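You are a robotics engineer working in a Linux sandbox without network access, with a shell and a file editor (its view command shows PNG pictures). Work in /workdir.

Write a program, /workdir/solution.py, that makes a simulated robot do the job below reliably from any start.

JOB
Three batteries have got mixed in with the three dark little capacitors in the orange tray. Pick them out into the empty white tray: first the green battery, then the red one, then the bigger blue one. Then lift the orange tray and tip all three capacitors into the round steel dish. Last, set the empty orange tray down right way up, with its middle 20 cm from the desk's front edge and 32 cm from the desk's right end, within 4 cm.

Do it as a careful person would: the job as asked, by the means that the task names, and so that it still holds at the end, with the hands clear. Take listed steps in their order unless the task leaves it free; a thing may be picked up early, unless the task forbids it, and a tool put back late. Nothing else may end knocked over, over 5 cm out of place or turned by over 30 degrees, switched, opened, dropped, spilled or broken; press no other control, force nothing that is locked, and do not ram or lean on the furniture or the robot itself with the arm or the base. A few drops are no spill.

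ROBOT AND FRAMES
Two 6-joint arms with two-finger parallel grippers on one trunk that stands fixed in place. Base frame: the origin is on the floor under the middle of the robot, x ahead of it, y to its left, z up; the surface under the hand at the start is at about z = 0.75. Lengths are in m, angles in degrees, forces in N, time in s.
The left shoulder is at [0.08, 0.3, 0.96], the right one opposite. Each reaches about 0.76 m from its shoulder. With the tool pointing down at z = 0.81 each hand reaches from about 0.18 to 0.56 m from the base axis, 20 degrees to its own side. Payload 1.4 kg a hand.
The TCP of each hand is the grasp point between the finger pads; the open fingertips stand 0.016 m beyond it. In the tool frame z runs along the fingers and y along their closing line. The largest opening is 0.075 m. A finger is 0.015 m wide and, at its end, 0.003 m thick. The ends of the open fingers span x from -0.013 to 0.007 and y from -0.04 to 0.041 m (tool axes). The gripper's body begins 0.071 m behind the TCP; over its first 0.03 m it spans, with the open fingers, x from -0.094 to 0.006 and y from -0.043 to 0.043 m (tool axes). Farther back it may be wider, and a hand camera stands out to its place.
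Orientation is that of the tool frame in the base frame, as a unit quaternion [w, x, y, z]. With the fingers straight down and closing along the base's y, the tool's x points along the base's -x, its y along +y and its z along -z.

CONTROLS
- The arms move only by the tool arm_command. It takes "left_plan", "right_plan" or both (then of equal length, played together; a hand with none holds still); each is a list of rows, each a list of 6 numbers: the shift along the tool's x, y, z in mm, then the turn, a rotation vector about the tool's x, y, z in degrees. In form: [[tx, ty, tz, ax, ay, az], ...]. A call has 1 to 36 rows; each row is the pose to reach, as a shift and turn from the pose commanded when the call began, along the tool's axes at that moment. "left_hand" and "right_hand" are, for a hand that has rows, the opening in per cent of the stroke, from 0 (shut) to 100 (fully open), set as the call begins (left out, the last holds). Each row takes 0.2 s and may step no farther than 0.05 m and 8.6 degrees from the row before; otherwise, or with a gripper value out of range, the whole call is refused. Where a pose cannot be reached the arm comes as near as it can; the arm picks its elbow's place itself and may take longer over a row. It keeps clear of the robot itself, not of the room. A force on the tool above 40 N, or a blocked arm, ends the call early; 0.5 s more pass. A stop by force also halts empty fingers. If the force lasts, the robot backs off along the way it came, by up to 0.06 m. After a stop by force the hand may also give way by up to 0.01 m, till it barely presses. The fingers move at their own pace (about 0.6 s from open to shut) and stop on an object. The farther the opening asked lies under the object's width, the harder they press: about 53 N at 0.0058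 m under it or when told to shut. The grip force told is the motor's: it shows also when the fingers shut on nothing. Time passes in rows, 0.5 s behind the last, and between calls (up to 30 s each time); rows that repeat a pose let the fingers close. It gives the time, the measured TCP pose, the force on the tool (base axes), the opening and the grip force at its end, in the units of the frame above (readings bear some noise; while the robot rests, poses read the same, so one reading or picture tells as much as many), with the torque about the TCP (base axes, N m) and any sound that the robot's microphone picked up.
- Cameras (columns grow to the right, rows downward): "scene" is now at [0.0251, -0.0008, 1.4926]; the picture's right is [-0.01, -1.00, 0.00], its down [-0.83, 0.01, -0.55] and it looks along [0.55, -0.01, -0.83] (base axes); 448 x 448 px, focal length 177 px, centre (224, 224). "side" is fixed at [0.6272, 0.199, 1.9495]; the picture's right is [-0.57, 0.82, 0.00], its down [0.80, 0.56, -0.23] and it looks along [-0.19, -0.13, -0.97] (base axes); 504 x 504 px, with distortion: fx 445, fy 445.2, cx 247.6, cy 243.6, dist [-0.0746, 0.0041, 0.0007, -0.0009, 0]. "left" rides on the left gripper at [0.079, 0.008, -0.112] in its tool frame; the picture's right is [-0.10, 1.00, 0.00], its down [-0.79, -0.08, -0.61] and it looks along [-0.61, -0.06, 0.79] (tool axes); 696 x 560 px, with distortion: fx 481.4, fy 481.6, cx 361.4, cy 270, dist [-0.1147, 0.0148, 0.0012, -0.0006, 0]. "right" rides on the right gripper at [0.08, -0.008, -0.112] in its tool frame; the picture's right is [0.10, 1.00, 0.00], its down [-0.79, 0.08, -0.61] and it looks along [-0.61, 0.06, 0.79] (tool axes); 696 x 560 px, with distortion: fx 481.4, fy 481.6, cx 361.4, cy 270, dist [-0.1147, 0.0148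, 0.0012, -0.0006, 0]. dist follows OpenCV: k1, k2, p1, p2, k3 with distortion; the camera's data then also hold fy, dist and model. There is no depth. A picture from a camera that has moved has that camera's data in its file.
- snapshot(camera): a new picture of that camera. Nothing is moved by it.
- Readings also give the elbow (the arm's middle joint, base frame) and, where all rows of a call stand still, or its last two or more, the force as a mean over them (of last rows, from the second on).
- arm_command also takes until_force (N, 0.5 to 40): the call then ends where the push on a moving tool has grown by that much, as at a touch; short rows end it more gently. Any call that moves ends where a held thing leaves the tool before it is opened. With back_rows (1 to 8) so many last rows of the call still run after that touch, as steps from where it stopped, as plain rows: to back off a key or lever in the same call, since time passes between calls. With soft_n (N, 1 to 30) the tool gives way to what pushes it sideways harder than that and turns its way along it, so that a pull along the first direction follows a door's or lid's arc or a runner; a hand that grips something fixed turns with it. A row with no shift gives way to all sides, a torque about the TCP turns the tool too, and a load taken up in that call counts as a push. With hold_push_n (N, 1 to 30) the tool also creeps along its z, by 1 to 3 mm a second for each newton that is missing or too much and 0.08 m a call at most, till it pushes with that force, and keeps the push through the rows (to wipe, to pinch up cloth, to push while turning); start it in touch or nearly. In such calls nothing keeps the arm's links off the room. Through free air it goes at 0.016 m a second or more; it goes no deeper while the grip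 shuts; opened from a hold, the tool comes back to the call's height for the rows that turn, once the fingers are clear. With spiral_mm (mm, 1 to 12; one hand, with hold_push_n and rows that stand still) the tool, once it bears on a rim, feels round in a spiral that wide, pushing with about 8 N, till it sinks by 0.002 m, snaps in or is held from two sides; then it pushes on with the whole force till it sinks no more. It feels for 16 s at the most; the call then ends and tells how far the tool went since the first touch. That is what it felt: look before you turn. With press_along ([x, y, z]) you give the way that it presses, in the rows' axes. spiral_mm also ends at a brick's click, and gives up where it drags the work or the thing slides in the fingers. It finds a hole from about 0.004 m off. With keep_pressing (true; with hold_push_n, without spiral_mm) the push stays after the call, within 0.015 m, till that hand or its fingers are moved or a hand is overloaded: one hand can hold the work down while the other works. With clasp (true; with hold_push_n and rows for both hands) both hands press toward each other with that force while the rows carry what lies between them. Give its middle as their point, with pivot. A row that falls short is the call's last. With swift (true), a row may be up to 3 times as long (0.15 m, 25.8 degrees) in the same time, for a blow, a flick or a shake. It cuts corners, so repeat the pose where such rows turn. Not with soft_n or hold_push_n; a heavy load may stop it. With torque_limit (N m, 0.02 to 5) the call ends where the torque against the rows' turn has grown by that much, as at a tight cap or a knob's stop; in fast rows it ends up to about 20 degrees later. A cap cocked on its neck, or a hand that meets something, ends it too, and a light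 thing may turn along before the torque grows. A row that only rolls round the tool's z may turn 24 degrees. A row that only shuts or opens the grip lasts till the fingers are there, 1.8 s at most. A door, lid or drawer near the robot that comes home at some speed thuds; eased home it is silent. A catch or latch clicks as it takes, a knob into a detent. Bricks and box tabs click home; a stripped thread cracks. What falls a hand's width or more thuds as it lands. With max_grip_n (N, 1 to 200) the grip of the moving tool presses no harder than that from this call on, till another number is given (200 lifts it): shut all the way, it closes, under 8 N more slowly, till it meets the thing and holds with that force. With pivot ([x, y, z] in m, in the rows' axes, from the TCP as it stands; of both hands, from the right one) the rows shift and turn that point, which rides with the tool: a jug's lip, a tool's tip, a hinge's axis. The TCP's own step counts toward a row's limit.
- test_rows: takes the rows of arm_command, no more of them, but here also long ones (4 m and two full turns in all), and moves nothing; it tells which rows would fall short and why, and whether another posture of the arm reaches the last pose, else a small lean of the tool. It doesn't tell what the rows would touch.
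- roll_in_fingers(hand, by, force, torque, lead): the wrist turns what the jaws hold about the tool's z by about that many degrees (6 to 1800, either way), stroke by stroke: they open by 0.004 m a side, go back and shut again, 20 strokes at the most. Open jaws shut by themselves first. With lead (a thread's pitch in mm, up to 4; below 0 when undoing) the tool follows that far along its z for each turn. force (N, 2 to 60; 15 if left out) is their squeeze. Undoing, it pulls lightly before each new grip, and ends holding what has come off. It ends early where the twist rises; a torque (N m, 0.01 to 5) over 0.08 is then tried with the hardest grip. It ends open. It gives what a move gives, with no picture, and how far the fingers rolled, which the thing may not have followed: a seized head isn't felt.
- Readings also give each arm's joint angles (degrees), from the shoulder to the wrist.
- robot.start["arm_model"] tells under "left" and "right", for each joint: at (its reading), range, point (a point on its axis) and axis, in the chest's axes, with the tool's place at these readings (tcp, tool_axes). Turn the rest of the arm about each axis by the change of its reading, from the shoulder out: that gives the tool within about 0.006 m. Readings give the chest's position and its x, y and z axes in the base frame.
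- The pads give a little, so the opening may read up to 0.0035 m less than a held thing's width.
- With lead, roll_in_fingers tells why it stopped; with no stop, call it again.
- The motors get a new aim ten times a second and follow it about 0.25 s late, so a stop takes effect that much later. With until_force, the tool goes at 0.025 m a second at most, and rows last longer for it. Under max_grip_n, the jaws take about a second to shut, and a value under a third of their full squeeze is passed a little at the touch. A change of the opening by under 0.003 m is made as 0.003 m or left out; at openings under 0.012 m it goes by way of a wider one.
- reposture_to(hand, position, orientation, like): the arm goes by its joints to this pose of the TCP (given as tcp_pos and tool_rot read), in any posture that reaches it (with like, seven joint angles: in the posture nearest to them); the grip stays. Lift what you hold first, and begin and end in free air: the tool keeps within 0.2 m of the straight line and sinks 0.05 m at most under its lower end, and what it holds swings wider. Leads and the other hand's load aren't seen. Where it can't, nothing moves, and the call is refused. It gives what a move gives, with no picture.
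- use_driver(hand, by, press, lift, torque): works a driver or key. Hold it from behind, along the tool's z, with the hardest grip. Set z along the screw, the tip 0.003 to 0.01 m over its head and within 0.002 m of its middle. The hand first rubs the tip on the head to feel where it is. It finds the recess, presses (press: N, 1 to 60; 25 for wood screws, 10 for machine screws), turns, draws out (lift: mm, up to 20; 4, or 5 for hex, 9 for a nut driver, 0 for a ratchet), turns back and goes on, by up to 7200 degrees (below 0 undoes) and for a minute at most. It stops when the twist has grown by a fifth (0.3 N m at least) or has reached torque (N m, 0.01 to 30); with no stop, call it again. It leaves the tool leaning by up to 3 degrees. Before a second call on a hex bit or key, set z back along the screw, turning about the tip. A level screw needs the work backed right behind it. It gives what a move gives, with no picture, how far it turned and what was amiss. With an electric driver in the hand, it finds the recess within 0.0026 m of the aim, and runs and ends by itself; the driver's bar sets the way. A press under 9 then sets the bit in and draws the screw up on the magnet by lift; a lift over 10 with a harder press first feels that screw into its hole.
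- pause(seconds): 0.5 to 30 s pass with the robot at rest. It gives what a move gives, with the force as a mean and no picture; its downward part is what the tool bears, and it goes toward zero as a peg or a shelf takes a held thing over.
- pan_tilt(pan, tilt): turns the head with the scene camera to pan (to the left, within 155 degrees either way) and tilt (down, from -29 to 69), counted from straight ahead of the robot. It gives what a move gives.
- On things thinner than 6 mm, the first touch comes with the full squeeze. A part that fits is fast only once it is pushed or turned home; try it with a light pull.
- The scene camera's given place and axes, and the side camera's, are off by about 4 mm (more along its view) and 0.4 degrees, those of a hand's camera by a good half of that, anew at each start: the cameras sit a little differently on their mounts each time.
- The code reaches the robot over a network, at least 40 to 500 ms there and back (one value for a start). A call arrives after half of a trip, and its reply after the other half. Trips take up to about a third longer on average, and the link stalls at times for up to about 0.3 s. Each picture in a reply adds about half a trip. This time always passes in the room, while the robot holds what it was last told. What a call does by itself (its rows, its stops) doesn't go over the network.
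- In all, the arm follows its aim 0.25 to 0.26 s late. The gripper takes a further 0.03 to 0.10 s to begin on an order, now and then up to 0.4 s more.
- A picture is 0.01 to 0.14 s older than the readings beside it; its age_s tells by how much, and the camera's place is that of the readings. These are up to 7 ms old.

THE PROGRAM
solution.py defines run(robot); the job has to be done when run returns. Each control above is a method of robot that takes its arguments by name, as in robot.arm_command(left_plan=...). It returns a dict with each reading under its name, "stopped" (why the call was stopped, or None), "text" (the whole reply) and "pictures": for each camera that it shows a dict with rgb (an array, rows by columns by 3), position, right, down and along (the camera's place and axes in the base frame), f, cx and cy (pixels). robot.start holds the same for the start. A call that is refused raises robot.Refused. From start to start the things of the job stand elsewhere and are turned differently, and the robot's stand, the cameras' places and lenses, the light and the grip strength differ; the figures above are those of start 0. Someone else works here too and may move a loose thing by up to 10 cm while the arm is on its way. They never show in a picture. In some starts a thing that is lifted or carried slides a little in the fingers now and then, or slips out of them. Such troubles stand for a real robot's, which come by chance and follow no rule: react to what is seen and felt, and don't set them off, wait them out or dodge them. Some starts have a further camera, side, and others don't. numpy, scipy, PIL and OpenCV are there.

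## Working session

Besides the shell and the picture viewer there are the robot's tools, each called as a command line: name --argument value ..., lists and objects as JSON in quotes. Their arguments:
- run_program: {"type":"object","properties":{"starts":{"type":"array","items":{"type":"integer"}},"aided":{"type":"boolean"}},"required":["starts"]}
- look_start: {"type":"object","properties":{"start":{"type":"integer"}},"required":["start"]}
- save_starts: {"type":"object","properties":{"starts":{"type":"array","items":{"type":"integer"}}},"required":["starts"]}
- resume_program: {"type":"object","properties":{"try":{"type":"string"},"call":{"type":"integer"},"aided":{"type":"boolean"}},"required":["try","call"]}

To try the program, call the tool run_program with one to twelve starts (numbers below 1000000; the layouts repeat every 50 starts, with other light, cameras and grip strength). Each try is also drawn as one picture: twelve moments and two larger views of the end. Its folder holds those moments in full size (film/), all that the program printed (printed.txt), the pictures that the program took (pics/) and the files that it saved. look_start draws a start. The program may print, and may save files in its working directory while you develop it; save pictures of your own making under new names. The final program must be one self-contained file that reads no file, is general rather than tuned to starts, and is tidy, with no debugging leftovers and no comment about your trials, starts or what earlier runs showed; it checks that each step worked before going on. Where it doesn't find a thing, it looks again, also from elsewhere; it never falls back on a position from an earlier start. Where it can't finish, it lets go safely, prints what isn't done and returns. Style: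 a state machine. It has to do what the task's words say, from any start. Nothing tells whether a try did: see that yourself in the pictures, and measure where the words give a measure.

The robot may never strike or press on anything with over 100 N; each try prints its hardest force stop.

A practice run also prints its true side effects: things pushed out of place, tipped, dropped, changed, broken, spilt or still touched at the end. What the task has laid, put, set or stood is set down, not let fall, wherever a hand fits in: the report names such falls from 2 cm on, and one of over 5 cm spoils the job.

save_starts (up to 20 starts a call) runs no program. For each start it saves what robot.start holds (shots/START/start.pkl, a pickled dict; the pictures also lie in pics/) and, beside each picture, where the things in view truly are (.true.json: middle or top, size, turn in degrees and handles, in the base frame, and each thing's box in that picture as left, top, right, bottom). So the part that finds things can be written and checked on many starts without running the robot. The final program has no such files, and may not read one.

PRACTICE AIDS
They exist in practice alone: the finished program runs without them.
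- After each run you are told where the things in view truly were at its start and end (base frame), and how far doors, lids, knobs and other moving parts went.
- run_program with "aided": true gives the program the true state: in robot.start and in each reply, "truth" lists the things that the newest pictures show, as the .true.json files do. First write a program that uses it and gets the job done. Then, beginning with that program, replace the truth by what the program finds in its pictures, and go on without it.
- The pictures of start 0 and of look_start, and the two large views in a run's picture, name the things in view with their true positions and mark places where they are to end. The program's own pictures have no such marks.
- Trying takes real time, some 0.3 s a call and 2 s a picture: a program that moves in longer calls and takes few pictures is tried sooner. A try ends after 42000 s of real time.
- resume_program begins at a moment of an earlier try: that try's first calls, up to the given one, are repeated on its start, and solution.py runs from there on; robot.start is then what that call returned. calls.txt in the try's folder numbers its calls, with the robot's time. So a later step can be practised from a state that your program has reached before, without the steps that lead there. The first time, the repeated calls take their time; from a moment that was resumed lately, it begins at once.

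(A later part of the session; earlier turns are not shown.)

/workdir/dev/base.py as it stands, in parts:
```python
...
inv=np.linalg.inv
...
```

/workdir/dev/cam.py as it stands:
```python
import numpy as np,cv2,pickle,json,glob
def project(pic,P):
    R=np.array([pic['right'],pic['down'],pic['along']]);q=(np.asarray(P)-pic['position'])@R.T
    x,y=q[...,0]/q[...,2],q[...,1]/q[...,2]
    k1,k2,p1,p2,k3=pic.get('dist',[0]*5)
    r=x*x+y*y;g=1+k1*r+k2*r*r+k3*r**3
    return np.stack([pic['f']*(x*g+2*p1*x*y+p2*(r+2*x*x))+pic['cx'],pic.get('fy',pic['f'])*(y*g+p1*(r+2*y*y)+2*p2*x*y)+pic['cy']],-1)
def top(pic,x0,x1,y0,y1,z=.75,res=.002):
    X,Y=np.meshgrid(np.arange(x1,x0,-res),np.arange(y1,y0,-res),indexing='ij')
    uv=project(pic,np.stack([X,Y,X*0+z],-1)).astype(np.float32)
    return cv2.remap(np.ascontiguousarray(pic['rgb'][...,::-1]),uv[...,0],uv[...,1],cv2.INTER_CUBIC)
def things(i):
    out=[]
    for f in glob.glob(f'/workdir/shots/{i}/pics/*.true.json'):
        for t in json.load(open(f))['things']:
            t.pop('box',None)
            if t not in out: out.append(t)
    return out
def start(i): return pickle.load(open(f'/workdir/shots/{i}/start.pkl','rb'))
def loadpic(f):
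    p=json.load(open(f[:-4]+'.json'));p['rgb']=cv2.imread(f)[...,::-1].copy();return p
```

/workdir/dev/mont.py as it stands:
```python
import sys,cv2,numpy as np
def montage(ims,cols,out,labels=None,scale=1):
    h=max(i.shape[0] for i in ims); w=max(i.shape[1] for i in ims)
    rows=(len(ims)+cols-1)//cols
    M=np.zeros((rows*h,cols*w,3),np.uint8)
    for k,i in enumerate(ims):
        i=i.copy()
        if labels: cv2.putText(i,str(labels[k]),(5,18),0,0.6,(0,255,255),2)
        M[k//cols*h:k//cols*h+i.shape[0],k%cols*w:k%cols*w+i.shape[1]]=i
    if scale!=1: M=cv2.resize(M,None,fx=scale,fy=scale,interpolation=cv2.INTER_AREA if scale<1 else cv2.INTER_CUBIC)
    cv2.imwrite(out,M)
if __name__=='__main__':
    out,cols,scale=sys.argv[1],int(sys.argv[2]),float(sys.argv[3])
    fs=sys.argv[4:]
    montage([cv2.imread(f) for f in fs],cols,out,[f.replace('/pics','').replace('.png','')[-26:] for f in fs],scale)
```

run_program --starts '[5,6,12,46]' --aided true

```text
start 5: the program ran to its end; ended at 45 s after 36 calls; force stops 0; side effects: none; picture: runs/005_start5/film.png
truly, at the start (base frame, m): small battery middle [0.505, 0.14, 0.759], turned 0.0 degrees; battery tray middle [0.525, 0.345, 0.758], turned 164.0 degrees; small battery middle [0.505, 0.1, 0.759], turned 0.0 degrees; aa battery middle [0.505, 0.06, 0.761], turned 0.0 degrees; capacitor tray middle [0.52, 0.1, 0.76], turned -90.0 degrees; steel parts dish middle [0.453, -0.087, 0.771], turned 82.0 degrees; capacitor middle [0.555, 0.149, 0.759], turned -90.0 degrees; capacitor middle [0.558, 0.109, 0.758], turned -90.0 degrees; capacitor middle [0.555, 0.064, 0.76], turned -90.0 degrees; bare desk strip top [0.48, -0.03, 0.75], turned -90.0 degrees; glass fuse middle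 [0.692, -0.302, 0.757], turned -98.0 degrees; power resistor middle [0.686, -0.408, 0.758], turned -84.0 degrees; blown fuse middle [0.732, -0.304, 0.757], turned -88.0 degrees; parts tray middle [0.735, -0.37, 0.758], turned -92.0 degrees; power resistor middle [0.73, -0.41, 0.758], turned -89.0 degrees; precision screwdriver middle [0.723, -0.521, 0.756], turned -6.0 degrees
truly, at the end (base frame, m): small battery middle [0.505, 0.14, 0.759], turned 0.0 degrees; battery tray middle [0.525, 0.345, 0.758], turned 164.0 degrees; small battery middle [0.505, 0.1, 0.759], turned 0.0 degrees; aa battery middle [0.505, 0.06, 0.761], turned 0.0 degrees; capacitor tray middle [0.52, 0.1, 0.76], turned -90.0 degrees; steel parts dish middle [0.453, -0.087, 0.771], turned 82.0 degrees; capacitor middle [0.555, 0.149, 0.759], turned -90.0 degrees; capacitor middle [0.558, 0.109, 0.758], turned -90.0 degrees; capacitor middle [0.555, 0.064, 0.76], turned -90.0 degrees; bare desk strip top [0.48, -0.03, 0.75], turned -90.0 degrees; glass fuse middle [0.692, -0.302, 0.757], turned -98.0 degrees; power resistor middle [0.686, -0.408, 0.758], turned -84.0 degrees; blown fuse middle [0.732, -0.304, 0.757], turned -88.0 degrees; parts tray middle [0.735, -0.37, 0.758], turned -92.0 degrees; power resistor middle [0.73, -0.41, 0.758], turned -89.0 degrees; glass fuse middle [0.772, -0.305, 0.757], turned -78.0 degrees
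 t 25.8 cmd [0.3  0.35 0.93] err mm [ 1.1 -1.7 -1. ] deg [-0.2  0.5  0.2] F [3.1, -0.9, 1.2] w 0.0296 0.0 q [-10.7, -3.8, 0.0, 119.0, 55.5, 88.1, -10.4] pics []
right t 27.7 cmd [ 0.333 -0.187  0.92 ] err mm [ 0.3 -0.4 -1.3] deg [-0.4  0.5 -0.6] F [1.2, 0.3, 0.1] w 0.075 0.0 q [23.0, 7.4, 0.0, 109.8, 53.5, 88.1, -11.2] pics []
right t 30.0 cmd [0.38 0.   0.9 ] err mm [-4.2 -3.9  1.6] deg [0.3 0.4 0.3] F [-2.3, -4.0, -1.1] w 0.075 0.1 q [43.4, 28.5, 0.0, 86.5, 45.6, 94.0, 12.5] pics []
right t 33.9 cmd [ 0.5  -0.32  0.79] err mm [ 2.  -0.7  6. ] deg [-0.4 -0.5 -0.3] F [0.9, 0.6, 1.2] w 0.0222 0.1 q [-2.6, 38.3, 0.0, 96.6, 24.6, 89.5, -2.3] pics []
right t 34.9 cmd [ 0.5   -0.32   0.785] err mm [ 1.9 -1.   5.8] deg [-0.4 -0.3 -0.3] F [-1.0, -0.2, 1.0] w 0.0222 0.1 q [-2.7, 39.1, 0.0, 96.7, 24.0, 89.5, -2.3] pics []
right t 35.9 cmd [ 0.5  -0.32  0.78] err mm [ 2.7 -1.2  6.7] deg [-0.4 -0.4 -0.3] F [0.9, 0.0, 1.9] w 0.0222 0.1 q [-2.7, 39.6, 0.0, 96.8, 23.1, 89.5, -2.3] pics []
right t 36.9 cmd [ 0.5   -0.32   0.775] err mm [ 2.7 -1.4  7. ] deg [-0.4 -0.4 -0.3] F [0.6, 0.1, 1.5] w 0.0222 0.1 q [-2.7, 40.2, 0.0, 97.1, 22.4, 89.5, -2.4] pics []
right t 37.9 cmd [ 0.5  -0.32  0.77] err mm [ 2.8 -1.2  5.2] deg [-0.4 -0.3 -0.3] F [-0.4, -0.7, 1.6] w 0.0222 0.1 q [-2.7, 41.1, 0.0, 97.3, 21.4, 89.5, -2.4] pics []
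right t 38.8 cmd [ 0.5   -0.32   0.765] err mm [ 3.6 -1.9  5.7] deg [-0.4 -0.4 -0.3] F [0.6, 0.7, 1.4] w 0.0222 0.0 q [-2.8, 41.7, 0.0, 97.3, 20.5, 89.5, -2.4] pics []
right t 39.8 cmd [ 0.5  -0.32  0.76] err mm [ 3.6 -2.   7.8] deg [-0.4 -0.3 -0.3] F [-2.2, 1.0, 4.1] w 0.0222 0.0 q [-2.8, 42.2, 0.0, 97.3, 20.2, 89.5, -2.4] pics []
right t 40.8 cmd [ 0.5   -0.32   0.755] err mm [ 3.6 -1.6 12.6] deg [-0.4 -0.3 -0.3] F [-0.3, -0.9, 5.4] w 0.0222 0.0 q [-2.7, 42.2, 0.0, 97.3, 20.1, 89.5, -2.4] pics []
right t 41.8 cmd [ 0.5  -0.32  0.75] err mm [ 3.8 -1.5 17.1] deg [-0.4 -0.3 -0.2] F [-2.4, -1.1, 7.6] w 0.0222 0.0 q [-2.7, 42.2, 0.0, 97.4, 20.1, 89.5, -2.4] pics []
right t 42.8 cmd [ 0.5   -0.32   0.745] err mm [ 3.8 -1.5 21.9] deg [-0.4 -0.3 -0.2] F [-2.5, -0.1, 9.7] w 0.0222 0.0 q [-2.7, 42.3, 0.0, 97.4, 20.0, 89.5, -2.4] pics []
right t 43.7 cmd [ 0.5  -0.32  0.74] err mm [ 3.7 -0.8 26.6] deg [-0.4 -0.3 -0.2] F [-4.1, 0.2, 12.2] w 0.0222 0.0 q [-2.6, 42.3, 0.0, 97.4, 20.0, 89.5, -2.4] pics []
right t 45.3 cmd [ 0.5  -0.32  0.84] err mm [-1.8 -0.4 -6.2] deg [-0.3  0.9 -0.2] F [-1.0, 0.3, -2.0] w 0.0222 0.0 q [-2.6, 34.8, 0.0, 92.8, 33.4, 89.5, -2.4] pics []

start 6: the program ran to its end; ended at 56 s after 36 calls; force stops 0; side effects: none; picture: runs/005_start6/film.png
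truly, at the start (base frame, m): small battery middle [0.555, 0.14, 0.759], turned 0.0 degrees; battery tray middle [0.555, 0.314, 0.758], turned -138.0 degrees; small battery middle [0.555, 0.1, 0.759], turned 0.0 degrees; aa battery middle [0.555, 0.06, 0.761], turned 0.0 degrees; capacitor tray middle [0.57, 0.1, 0.76], turned -90.0 degrees; steel parts dish middle [0.647, -0.095, 0.771], turned -20.0 degrees; capacitor middle [0.605, 0.149, 0.759], turned -90.0 degrees; capacitor middle [0.605, 0.064, 0.76], turned -90.0 degrees; bare desk strip top [0.53, -0.03, 0.75], turned -90.0 degrees; power resistor middle [0.736, -0.408, 0.758], turned -84.0 degrees; parts tray middle [0.785, -0.37, 0.758], turned -92.0 degrees; power resistor middle [0.78, -0.41, 0.758], turned -89.0 degrees; plastic jug middle [0.634, 0.637, 0.818], turned -10.0 degrees; precision screwdriver middle [0.773, -0.521, 0.756], turned -6.0 degrees; case screw middle [0.752, 0.058, 0.756], turned 50.0 degrees
truly, at the end (base frame, m): small battery middle [0.555, 0.14, 0.759], turned 0.0 degrees; battery tray middle [0.555, 0.314, 0.758], turned -138.0 degrees; small battery middle [0.555, 0.1, 0.759], turned 0.0 degrees; aa battery middle [0.555, 0.06, 0.761], turned 0.0 degrees; capacitor tray middle [0.57, 0.1, 0.76], turned -90.0 degrees; steel parts dish middle [0.647, -0.095, 0.771], turned -20.0 degrees; capacitor middle [0.605, 0.149, 0.759], turned -90.0 degrees; capacitor middle [0.608, 0.109, 0.758], turned -90.0 degrees; capacitor middle [0.605, 0.064, 0.76], turned -90.0 degrees; bare desk strip top [0.53, -0.03, 0.75], turned -90.0 degrees; glass fuse middle [0.742, -0.302, 0.757], turned -98.0 degrees; power resistor middle [0.736, -0.408, 0.758], turned -84.0 degrees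; blown fuse middle [0.782, -0.304, 0.757], turned -88.0 degrees; parts tray middle [0.785, -0.37, 0.758], turned -92.0 degrees; power resistor middle [0.78, -0.41, 0.758], turned -89.0 degrees; glass fuse middle [0.822, -0.305, 0.757], turned -78.0 degrees
 pics []
left t 30.9 cmd [0.3  0.35 0.93] err mm [-69.2  36.6 -22.1] deg [ 0.1 -2.5  8.5] F [3.1, 0.7, 0.1] w 0.0304 0.0 q [-26.3, -18.1, 0.0, 135.3, 51.0, 86.1, -17.4] pics []
right t 33.2 cmd [ 0.527 -0.195  0.92 ] err mm [-1.7 -1.9  0.7] deg [-0.1  0.3 -0.6] F [-10.2, -2.2, -4.3] w 0.0749 0.0 q [13.1, 53.1, 0.0, 40.1, 77.7, 86.4, -21.1] pics []
right t 36.3 cmd [0.43 0.   0.9 ] err mm [-2.2 -3.  -3.3] deg [-0.5  1.   0.3] F [1.8, 1.9, -0.3] w 0.0749 0.0 q [39.1, 39.0, 0.0, 70.9, 51.4, 92.8, 8.3] pics []
right t 40.8 cmd [ 0.55 -0.32  0.79] err mm [1.5 1.6 7.9] deg [-0.1 -0.5 -0.1] F [1.5, -0.1, 2.1] w 0.0227 0.1 q [-2.2, 48.1, 0.0, 78.5, 32.8, 89.4, -2.0] pics []
right t 42.6 cmd [ 0.55  -0.32   0.785] err mm [1.3 1.5 7.1] deg [-0.1 -0.4 -0.1] F [1.2, -0.2, 1.1] w 0.0227 0.1 q [-2.2, 48.7, 0.0, 78.9, 32.1, 89.4, -2.0] pics []
right t 43.8 cmd [ 0.55 -0.32  0.78] err mm [1.9 1.2 7. ] deg [-0.1 -0.4 -0.1] F [-0.8, 0.5, 1.9] w 0.0227 0.1 q [-2.2, 49.4, 0.0, 78.9, 31.4, 89.4, -2.0] pics []
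right t 45.1 cmd [ 0.55  -0.32   0.775] err mm [2.7 1.2 7.7] deg [-0.1 -0.4 -0.1] F [-1.4, 1.0, 0.9] w 0.0227 0.1 q [-2.2, 49.9, 0.0, 79.0, 30.7, 89.3, -2.0] pics []
right t 46.3 cmd [ 0.55 -0.32  0.77] err mm [2.9 1.1 6. ] deg [-0.1 -0.4 -0.1] F [4.3, 0.9, 0.2] w 0.0227 0.1 q [-2.3, 50.6, 0.0, 79.2, 29.8, 89.3, -2.0] pics []
right t 47.5 cmd [ 0.55  -0.32   0.765] err mm [3.4 1.  7.2] deg [-0.1 -0.6 -0.1] F [0.3, 0.1, 1.7] w 0.0227 0.1 q [-2.3, 51.0, 0.0, 79.5, 29.0, 89.3, -2.0] pics []
right t 48.7 cmd [ 0.55 -0.32  0.76] err mm [ 3.   0.7 10.9] deg [-0.1 -0.6 -0.1] F [0.3, 0.7, 4.0] w 0.0227 0.1 q [-2.3, 51.1, 0.0, 79.7, 28.6, 89.3, -2.0] pics []
right t 49.9 cmd [ 0.55  -0.32   0.755] err mm [ 2.8  0.7 15.5] deg [ 0.1 -0.6 -0.1] F [-1.0, 1.3, 5.8] w 0.0227 0.1 q [-2.4, 51.1, 0.0, 79.7, 28.6, 89.1, -2.1] pics []
right t 51.2 cmd [ 0.55 -0.32  0.75] err mm [ 2.9  1.  20.1] deg [ 0.1 -0.6 -0.1] F [-1.3, 0.3, 8.4] w 0.0227 0.2 q [-2.3, 51.2, 0.0, 79.8, 28.5, 89.1, -2.1] pics []
right t 52.4 cmd [ 0.55  -0.32   0.745] err mm [ 3.2  0.9 24.8] deg [ 0.1 -0.6 -0.1] F [-3.0, 0.8, 9.3] w 0.0227 0.0 q [-2.3, 51.2, 0.0, 79.8, 28.4, 89.1, -2.1] pics []
right t 53.7 cmd [ 0.55 -0.32  0.74] err mm [ 3.2  1.  29.3] deg [ 0.1 -0.6 -0.1] F [-3.6, 0.0, 10.9] w 0.0227 0.1 q [-2.3, 51.2, 0.0, 79.8, 28.4, 89.1, -2.1] pics []
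right t 55.5 cmd [ 0.55 -0.32  0.84] err mm [-2.9 -1.6 -6.5] deg [ 0.1  0.9 -0.1] F [-0.2, 0.4, -2.3] w 0.0227 0.0 q [-2.6, 45.5, 0.0, 74.4, 41.0, 89.1, -2.4] pics []

start 12: the program ran to its end; ended at 52 s after 36 calls; force stops 0; side effects: none; picture: runs/005_start12/film.png
truly, at the start (base frame, m): small battery middle [0.455, 0.24, 0.759], turned 0.0 degrees; battery tray middle [0.452, 0.475, 0.758], turned 83.0 degrees; small battery middle [0.455, 0.2, 0.759], turned 0.0 degrees; aa battery middle [0.455, 0.16, 0.761], turned 0.0 degrees; capacitor tray middle [0.47, 0.2, 0.76], turned -90.0 degrees; steel parts dish middle [0.418, 0.018, 0.771], turned -171.0 degrees; capacitor middle [0.505, 0.249, 0.759], turned -90.0 degrees; capacitor middle [0.505, 0.164, 0.76], turned -90.0 degrees; bare desk strip top [0.43, 0.07, 0.75], turned -90.0 degrees; power resistor middle [0.636, -0.308, 0.758], turned -84.0 degrees; glass fuse middle [0.642, -0.202, 0.757], turned -98.0 degrees; precision screwdriver middle [0.673, -0.421, 0.756], turned -6.0 degrees; power resistor middle [0.68, -0.31, 0.758], turned -89.0 degrees; parts tray middle [0.685, -0.27, 0.758], turned -92.0 degrees; blown fuse middle [0.682, -0.204, 0.757], turned -88.0 degrees; screw tray middle [0.675, 0.15, 0.756], turned -94.0 degrees
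truly, at the end (base frame, m): small battery middle [0.455, 0.24, 0.759], turned 0.0 degrees; battery tray middle [0.452, 0.475, 0.758], turned 83.0 degrees; small battery middle [0.455, 0.2, 0.759], turned 0.0 degrees; aa battery middle [0.455, 0.16, 0.761], turned 0.0 degrees; capacitor tray middle [0.47, 0.2, 0.76], turned -90.0 degrees; steel parts dish middle [0.418, 0.018, 0.771], turned -171.0 degrees; capacitor middle [0.505, 0.249, 0.759], turned -90.0 degrees; capacitor middle [0.508, 0.209, 0.758], turned -90.0 degrees; capacitor middle [0.505, 0.164, 0.76], turned -90.0 degrees; bare desk strip top [0.43, 0.07, 0.75], turned -90.0 degrees; glass fuse middle [0.642, -0.202, 0.757], turned -98.0 degrees; power resistor middle [0.636, -0.308, 0.758], turned -84.0 degrees; blown fuse middle [0.682, -0.204, 0.757], turned -88.0 degrees; parts tray middle [0.685, -0.27, 0.758], turned -92.0 degrees; power resistor middle [0.68, -0.31, 0.758], turned -89.0 degrees; glass fuse middle [0.722, -0.205, 0.757], turned -78.0 degrees
truly, parts that move: computer power button slides from 0 (shut) to 2 (open) mm: -0 at the start, -0 to -0 on the way, -0 at the end
left t 28.7 cmd [0.3  0.35 0.93] err mm [ 0.3 -1.1 -0.8] deg [-0.4  0.4  0.1] F [4.0, -1.0, 0.8] w 0.0304 0.0 q [-11.1, -4.2, 0.0, 119.3, 55.3, 87.8, -10.7] pics []
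right t 31.4 cmd [ 0.298 -0.082  0.92 ] err mm [-2.7 -2.5 -4.8] deg [-0.5  0.8  0. ] F [0.2, 0.4, -1.5] w 0.075 0.1 q [42.0, 12.9, 0.0, 104.1, 54.0, 91.0, 6.9] pics []
right t 34.1 cmd [0.33 0.1  0.9 ] err mm [-0.1 -1.2  3.2] deg [0.3 0.2 0.2] F [-5.2, -10.2, -1.2] w 0.075 0.1 q [56.6, 40.7, 0.0, 66.5, 54.6, 98.4, 25.1] pics []
right t 38.3 cmd [ 0.45 -0.22  0.79] err mm [2.7 1.1 4.4] deg [ 0.  -0.7 -0.2] F [0.8, -0.1, 1.7] w 0.0224 0.0 q [12.2, 31.1, 0.0, 109.5, 19.2, 94.3, 11.6] pics []
right t 39.8 cmd [ 0.45  -0.22   0.785] err mm [2.8 0.2 4.3] deg [ 0.  -0.6 -0.2] F [0.6, 0.1, 1.6] w 0.0224 0.0 q [12.1, 31.8, 0.0, 109.8, 18.3, 94.3, 11.5] pics []
right t 40.9 cmd [ 0.45 -0.22  0.78] err mm [2.9 0.3 5. ] deg [ 0.  -0.6 -0.2] F [-0.7, 0.3, 1.6] w 0.0224 0.1 q [12.1, 32.4, 0.0, 110.0, 17.4, 94.3, 11.5] pics []
right t 42.0 cmd [ 0.45  -0.22   0.775] err mm [2.8 0.7 4.8] deg [ 0.  -0.5 -0.1] F [0.0, 0.5, 2.3] w 0.0224 0.0 q [12.1, 33.1, 0.0, 110.2, 16.6, 94.3, 11.5] pics []
right t 43.1 cmd [ 0.45 -0.22  0.77] err mm [2.9 0.8 4.8] deg [ 0.  -0.6 -0.1] F [-0.8, -0.7, 1.9] w 0.0224 0.1 q [12.2, 33.8, 0.0, 110.5, 15.6, 94.3, 11.5] pics []
right t 44.2 cmd [ 0.45  -0.22   0.765] err mm [2.8 0.5 4.7] deg [ 0.  -0.6 -0.2] F [0.2, 0.2, 2.6] w 0.0224 0.0 q [12.1, 34.6, 0.0, 110.6, 14.7, 94.3, 11.5] pics []
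right t 45.3 cmd [ 0.45 -0.22  0.76] err mm [3.2 0.5 8.4] deg [ 0.  -0.6 -0.2] F [-0.6, -0.2, 4.9] w 0.0224 0.2 q [12.1, 34.8, 0.0, 110.7, 14.4, 94.3, 11.5] pics []
right t 46.4 cmd [ 0.45  -0.22   0.755] err mm [ 3.2  0.7 13. ] deg [ 0.  -0.6 -0.1] F [-1.0, -0.1, 8.4] w 0.0224 0.4 q [12.1, 34.8, 0.0, 110.7, 14.3, 94.3, 11.5] pics []
right t 47.5 cmd [ 0.45 -0.22  0.75] err mm [ 3.2  0.5 18. ] deg [ 0.  -0.6 -0.2] F [-2.0, -0.6, 11.0] w 0.0224 0.3 q [12.1, 34.9, 0.0, 110.7, 14.2, 94.3, 11.5] pics []
right t 48.6 cmd [ 0.45  -0.22   0.745] err mm [ 3.1  0.7 22.7] deg [ 0.  -0.6 -0.1] F [-2.9, -0.1, 13.4] w 0.0224 0.4 q [12.1, 34.9, 0.0, 110.7, 14.2, 94.3, 11.5] pics []
right t 49.8 cmd [ 0.45 -0.22  0.74] err mm [ 3.3  0.2 26.9] deg [ 0.  -0.6 -0.2] F [-4.6, -0.2, 16.9] w 0.0224 0.8 q [12.1, 35.0, 0.0, 110.8, 14.1, 94.3, 11.5] pics []
right t 51.5 cmd [ 0.45 -0.22  0.84] err mm [-3.1 -1.  -7.1] deg [-0.3  0.8 -0.1] F [-0.5, 0.2, -1.8] w 0.0224 0.0 q [12.1, 26.4, 0.0, 106.2, 28.6, 94.3, 11.4] pics []

start 46: the program ran to its end; ended at 55 s after 36 calls; force stops 0; side effects: none; picture: runs/005_start46/film.png
truly, at the start (base frame, m): small battery middle [0.455, 0.19, 0.759], turned 0.0 degrees; battery tray middle [0.474, 0.432, 0.758], turned 96.0 degrees; small battery middle [0.455, 0.15, 0.759], turned 0.0 degrees; aa battery middle [0.455, 0.11, 0.761], turned 0.0 degrees; capacitor tray middle [0.47, 0.15, 0.76], turned -90.0 degrees; steel parts dish middle [0.363, -0.04, 0.771], turned 179.0 degrees; capacitor middle [0.505, 0.199, 0.759], turned -90.0 degrees; capacitor middle [0.505, 0.114, 0.76], turned -90.0 degrees; bare desk strip top [0.43, 0.02, 0.75], turned -90.0 degrees; power resistor middle [0.636, -0.358, 0.758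], turned -84.0 degrees; glass fuse middle [0.642, -0.252, 0.757], turned -98.0 degrees; power resistor middle [0.68, -0.36, 0.758], turned -89.0 degrees; blown fuse middle [0.682, -0.254, 0.757], turned -88.0 degrees; parts tray middle [0.685, -0.32, 0.758], turned -92.0 degrees; precision screwdriver middle [0.673, -0.471, 0.756], turned -6.0 degrees; glass fuse middle [0.722, -0.255, 0.757], turned -78.0 degrees
truly, at the end (base frame, m): small battery middle [0.455, 0.19, 0.759], turned 0.0 degrees; battery tray middle [0.474, 0.432, 0.758], turned 96.0 degrees; small battery middle [0.455, 0.15, 0.759], turned 0.0 degrees; aa battery middle [0.455, 0.11, 0.761], turned 0.0 degrees; capacitor tray middle [0.47, 0.15, 0.76], turned -90.0 degrees; steel parts dish middle [0.363, -0.04, 0.771], turned 179.0 degrees; capacitor middle [0.505, 0.199, 0.759], turned -90.0 degrees; capacitor middle [0.508, 0.159, 0.758], turned -90.0 degrees; capacitor middle [0.505, 0.114, 0.76], turned -90.0 degrees; bare desk strip top [0.43, 0.02, 0.75], turned -90.0 degrees; glass fuse middle [0.642, -0.252, 0.757], turned -98.0 degrees; power resistor middle [0.636, -0.358, 0.758], turned -84.0 degrees; blown fuse middle [0.682, -0.254, 0.757], turned -88.0 degrees; parts tray middle [0.685, -0.32, 0.758], turned -92.0 degrees; power resistor middle [0.68, -0.36, 0.758], turned -89.0 degrees; glass fuse middle [0.722, -0.255, 0.757], turned -78.0 degrees
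truly, parts that move: computer power button slides from 0 (shut) to 2 (open) mm: -0 at the start, -0 to -0 on the way, -0 at the end
, 34.2, 65.7, 94.1] pics []
left t 30.8 cmd [0.3  0.35 0.93] err mm [ 1.1 -0.9 -0.2] deg [-0.5  0.2 -0. ] F [1.7, 0.1, 1.5] w 0.0302 0.0 q [-11.1, -4.0, 0.0, 119.0, 55.5, 87.7, -10.9] pics []
right t 33.5 cmd [ 0.243 -0.14   0.92 ] err mm [0.9 1.7 0.7] deg [0.2 0.3 0.3] F [1.7, 1.2, -0.6] w 0.075 0.1 q [40.7, -4.1, 0.0, 121.2, 52.9, 90.5, 5.4] pics []
right t 36.2 cmd [0.33 0.05 0.9 ] err mm [-0.7 -2.3  2.6] deg [0.4 0.2 0.1] F [-1.9, -2.7, -1.1] w 0.075 0.1 q [52.9, 30.2, 0.0, 83.6, 47.4, 97.2, 21.7] pics []
right t 40.7 cmd [ 0.45 -0.27  0.79] err mm [ 3.2 -0.8  4.6] deg [-0.4 -0.4 -0.2] F [-0.4, 0.0, 2.6] w 0.022 0.0 q [4.6, 29.9, 0.0, 111.3, 18.4, 92.0, 4.3] pics []
right t 42.4 cmd [ 0.45  -0.27   0.785] err mm [ 2.8 -0.6  4.1] deg [-0.4 -0.3 -0.2] F [0.2, -0.3, 2.3] w 0.022 0.0 q [4.6, 30.7, 0.0, 111.6, 17.5, 92.0, 4.3] pics []
right t 43.5 cmd [ 0.45 -0.27  0.78] err mm [ 2.5 -0.9  4.8] deg [-0.4 -0.4 -0.2] F [0.3, -0.2, 1.6] w 0.022 0.2 q [4.6, 31.2, 0.0, 112.0, 16.5, 92.0, 4.3] pics []
right t 44.7 cmd [ 0.45  -0.27   0.775] err mm [ 2.4 -0.4  4.8] deg [-0.3 -0.3 -0.1] F [0.9, 1.1, 2.1] w 0.022 0.0 q [4.7, 31.9, 0.0, 112.2, 15.7, 92.0, 4.3] pics []
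right t 45.9 cmd [ 0.45 -0.27  0.77] err mm [ 3.1 -0.4  4.3] deg [-0.3 -0.3 -0.1] F [0.6, 0.5, 1.6] w 0.022 0.1 q [4.7, 32.9, 0.0, 112.3, 14.6, 92.0, 4.3] pics []
right t 47.2 cmd [ 0.45  -0.27   0.765] err mm [ 2.9 -0.4  4.6] deg [-0.3 -0.3 -0.1] F [0.8, 1.0, 2.4] w 0.022 0.0 q [4.7, 33.5, 0.0, 112.6, 13.7, 92.0, 4.3] pics []
right t 48.4 cmd [ 0.45 -0.27  0.76] err mm [ 3.2 -0.4  5.4] deg [-0.3 -0.3 -0.1] F [1.1, -0.2, 1.0] w 0.022 0.1 q [4.7, 34.1, 0.0, 112.8, 12.9, 92.0, 4.3] pics []
right t 49.5 cmd [ 0.45  -0.27   0.755] err mm [ 3.2 -0.1  9.5] deg [-0.3 -0.4 -0.1] F [-0.7, -0.3, 5.2] w 0.022 0.0 q [4.7, 34.3, 0.0, 112.8, 12.6, 92.0, 4.3] pics []
right t 50.8 cmd [ 0.45 -0.27  0.75] err mm [ 3.2 -0.5 14.3] deg [-0.4 -0.4 -0.2] F [-3.3, 0.1, 8.8] w 0.022 0.1 q [4.7, 34.3, 0.0, 112.8, 12.6, 92.0, 4.3] pics []
right t 52.0 cmd [ 0.45  -0.27   0.745] err mm [ 3.2 -0.2 19.1] deg [-0.3 -0.4 -0.1] F [-4.0, -0.1, 12.3] w 0.022 0.1 q [4.7, 34.3, 0.0, 112.8, 12.5, 92.0, 4.3] pics []
right t 53.3 cmd [ 0.45 -0.27  0.74] err mm [ 3.3 -0.3 23.9] deg [-0.3 -0.4 -0.1] F [-5.3, -0.7, 16.2] w 0.022 0.0 q [4.7, 34.3, 0.0, 112.9, 12.5, 92.0, 4.3] pics []
right t 55.1 cmd [ 0.45 -0.27  0.84] err mm [-2.6 -1.1 -6.3] deg [-0.2  0.9 -0. ] F [6.0, 0.4, -1.7] w 0.022 0.1 q [4.5, 25.1, 0.0, 108.0, 27.9, 91.8, 4.3] pics []
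```

```bash
cd /workdir; head -11 runs/005_start6/printed.txt | cut -c1-190; python3 dev/mont.py dev/m1.png 4 0.55 $(ls runs/005_start12/pics/*_{left,right}.png | grep -v 000_) runs/005_start12/pics/002_scene.png
```

```text
left t 2.3 cmd [0.27 0.42 0.95] err mm [3.4 0.3 2. ] deg [ 0.6 -0.2  0.5] F [2.1, 2.2, 1.7] w 0.0749 0.0 q [-27.5, -5.8, 0.0, 115.6, 60.9, 86.0, -26.7] pics []
left t 5.5 cmd [0.455 0.314 0.88 ] err mm [-4.   1.3  2.5] deg [-0.3  0.2 -0.2] F [-4.9, 0.4, -0.5] w 0.0749 0.1 q [-2.4, 20.8, 0.0, 102.2, 37.3, 88.9, -2.3] pics []
left t 7.8 cmd [0.525 0.314 0.81 ] err mm [-3.8 -0.7  3.2] deg [-0.1  0.2 -0.2] F [-5.2, -0.3, 1.2] w 0.0102 0.1 q [-1.8, 37.1, 0.0, 95.3, 22.8, 89.2, -1.8] pics []
left t 11.3 cmd [0.47 0.1  0.88] err mm [-2.5  1.1  3.2] deg [-0.5 -0.5 -0.3] F [-3.8, 2.8, -1.0] w 0.0749 0.0 q [26.8, 34.0, 0.0, 82.3, 45.0, 98.6, 25.2] pics []
left t 13.6 cmd [0.54 0.14 0.82] err mm [-2.2  0.5  5.1] deg [-0.  -0.1  0.2] F [-4.7, 1.6, 0.8] w 0.0314 0.0 q [19.7, 45.2, 0.0, 78.0, 33.1, 98.3, 18.1] pics []
left t 15.7 cmd [0.55 0.06 0.8 ] err mm [-0.4 -3.7  5.6] deg [-0.6 -0.5 -0.4] F [-8.2, 3.7, 0.2] w 0.0314 0.0 q [27.8, 57.7, 0.0, 59.5, 39.6, 100.9, 25.3] pics []
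left t 18.4 cmd [ 0.537 -0.075  0.89 ] err mm [ -7.6  76.2 -10.9] deg [-0.1 -2.3  8.9] F [-3.6, 2.1, 0.3] w 0.0749 0.0 q [33.5, 70.2, 0.0, 17.5, 71.9, 98.8, 20.8] pics []
left t 23.7 cmd [0.5  0.08 0.87] err mm [-32.1  65.8 -17.5] deg [-0.  -1.5  8. ] F [4.8, -0.8, -0.5] w 0.0304 0.0 q [7.9, 36.5, 0.0, 91.7, 48.2, 70.5, 96.3] pics []
left t 25.8 cmd [0.515 0.1   0.81 ] err mm [-31.   69.1  -8.3] deg [-0.  -2.9  8. ] F [4.2, 0.7, -0.2] w 0.0304 0.0 q [3.1, 41.5, 0.0, 98.9, 32.5, 65.7, 99.9] pics []
left t 30.9 cmd [0.3  0.35 0.93] err mm [-69.2  36.6 -22.1] deg [ 0.1 -2.5  8.5] F [3.1, 0.7, 0.1] w 0.0304 0.0 q [-26.3, -18.1, 0.0, 135.3, 51.0, 86.1, -17.4] pics []
right t 33.2 cmd [ 0.527 -0.195  0.92 ] err mm [-1.7 -1.9  0.7] deg [-0.1  0.3 -0.6] F [-10.2, -2.2, -4.3] w 0.0749 0.0 q [13.1, 53.1, 0.0, 40.1, 77.7, 86.4, -21.1] pics []
```

View /workdir/dev/m1.png

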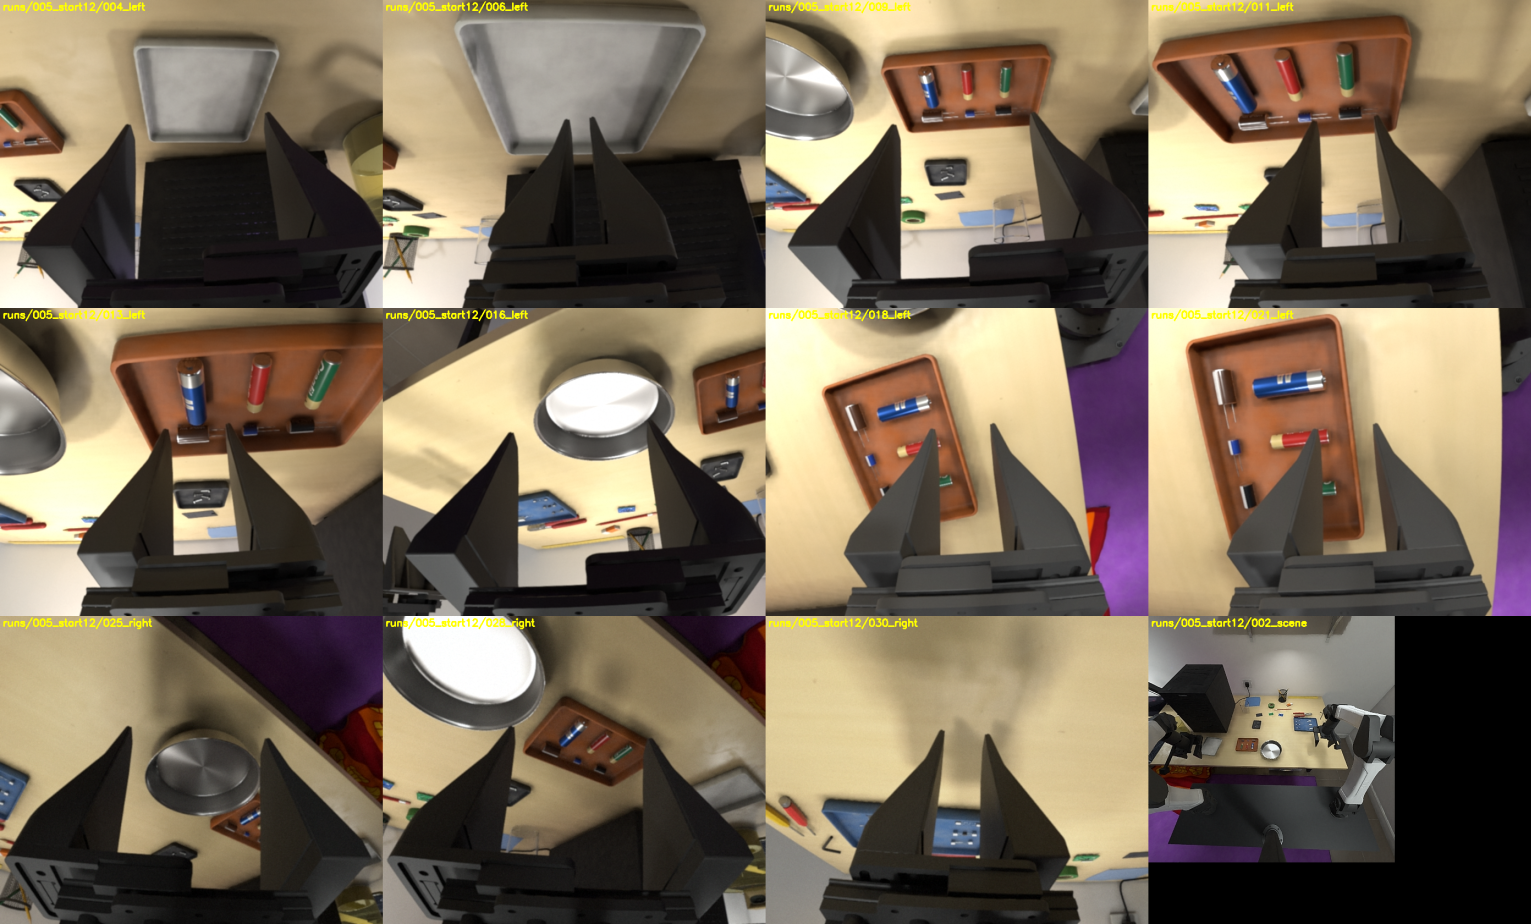

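```bash
cd /workdir/dev; cat > fing.py <<'E'
from cam import *; from mont import montage
from scipy.spatial.transform import Rotation as Rot
np.set_printoptions(precision=4,suppress=True,linewidth=200)
def tool(r,side):
    w,x,y,z=r[side+'_tool_rot'];T=np.eye(4);T[:3,:3]=Rot.from_quat([x,y,z,w]).as_matrix();T[:3,3]=r[side+'_tcp_pos'];return T
def camT(p):
    T=np.eye(4);T[:3,:3]=np.array([p['right'],p['down'],p['along']]).T;T[:3,3]=p['position'];return T
def ray(p,uv):
    K=np.array([[p['f'],0,p['cx']],[0,p['fy'],p['cy']],[0,0,1]])
    n=cv2.undistortPoints(np.array(uv,float).reshape(-1,1,2),K,np.array(p['dist'],float)).reshape(-1,2);return np.c_[n,np.ones(len(n))]
if __name__=='__main__':
  for side in ('left','right'):
    out=[];Ms=[]
    for i in range(60):
        s=start(i);p=s['pictures'][side];M=np.linalg.inv(tool(s,side))@camT(p);Ms.append(M)
        g=cv2.GaussianBlur(p['rgb'].max(2),(0,0),.8)
        r=[]
        for x0,x1 in ((190,280),(450,540)):
            w=g[165:260,x0:x1];m=w<0.5*(np.median(w[:10])+np.percentile(w,8))
            n,lab=cv2.connectedComponents(m.astype(np.uint8));k=np.bincount(lab[-1][lab[-1]>0]).argmax()
            ys,xs=np.nonzero(lab==k);t=ys.min();r+=[xs[ys<=t+3].mean()+x0,t+165]
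        out.append(r)
    out=np.array(out);Ms=np.array(Ms);print(side,np.median(out,0),1.48*np.median(abs(out-np.median(out,0)),0));print(Ms.mean(0),Ms.std(0).max())
    if side=='right':
        ok=(abs(out-np.median(out,0))<25).all(1);print(ok.sum(),out[ok].std(0),np.std(out[ok,2]-out[ok,0]),np.std(out[ok,3]-out[ok,1]))
    M=Ms.mean(0)
    for uv,y in ((np.median(out,0)[:2],-.039),(np.median(out,0)[2:],.039)):
        d=M[:3,:3]@ray(p,[uv])[0];print('tip',M[:3,3]+d*(y-M[1,3])/d[1], M[:3,3]+d*(0.016-M[2,3])/d[2])
  p=start(0)['pictures']['left'];M=np.linalg.inv(tool(start(0),'left'))@camT(p)
  for a,b in (((199,250),(335,250)),((40,398),(224,387)),((26,429),(220,424))):
    d1,d2=ray(p,[a,b])@M[:3,:3].T
    t=np.linalg.lstsq(np.c_[d1,-d2],[0,-.0375,0],rcond=None)[0];print(M[:3,3]+d2*t[1])
E
python3 fing.py
```

```text
left [231.3612 217.     488.9667 195.    ] [11.2234  6.66    5.3144  5.92  ]
[[-0.0977 -0.7873 -0.6088  0.0795]
 [ 0.9952 -0.0773 -0.0598  0.0076]
 [ 0.     -0.6117  0.7911 -0.1125]
 [ 0.      0.      0.      1.    ]] 0.0011952294742324072
tip [ 0.008  -0.039   0.0117] [ 0.0055 -0.0406  0.016 ]
tip [0.0065 0.039  0.0144] [0.0055 0.0394 0.016 ]
right [233.7628 196.5    488.7527 218.    ] [5.5841 5.18   3.4593 4.44  ]
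[[ 0.0976 -0.787  -0.6092  0.0796]
 [ 0.9952  0.0771  0.0598 -0.008 ]
 [-0.0001 -0.6121  0.7908 -0.1117]
 [ 0.      0.      0.      1.    ]] 0.0012712027418703817
60 [5.5024 4.5349 4.1753 4.2887] 4.497660357594374 0.9339283817414601
tip [ 0.0067 -0.039   0.0138] [ 0.0054 -0.0395  0.016 ]
tip [0.006  0.039  0.0152] [0.0055 0.0393 0.016 ]
[ 0.0071 -0.0057 -0.0084]
[ 0.0139 -0.0228 -0.058 ]
[ 0.0134 -0.022  -0.0656]
```

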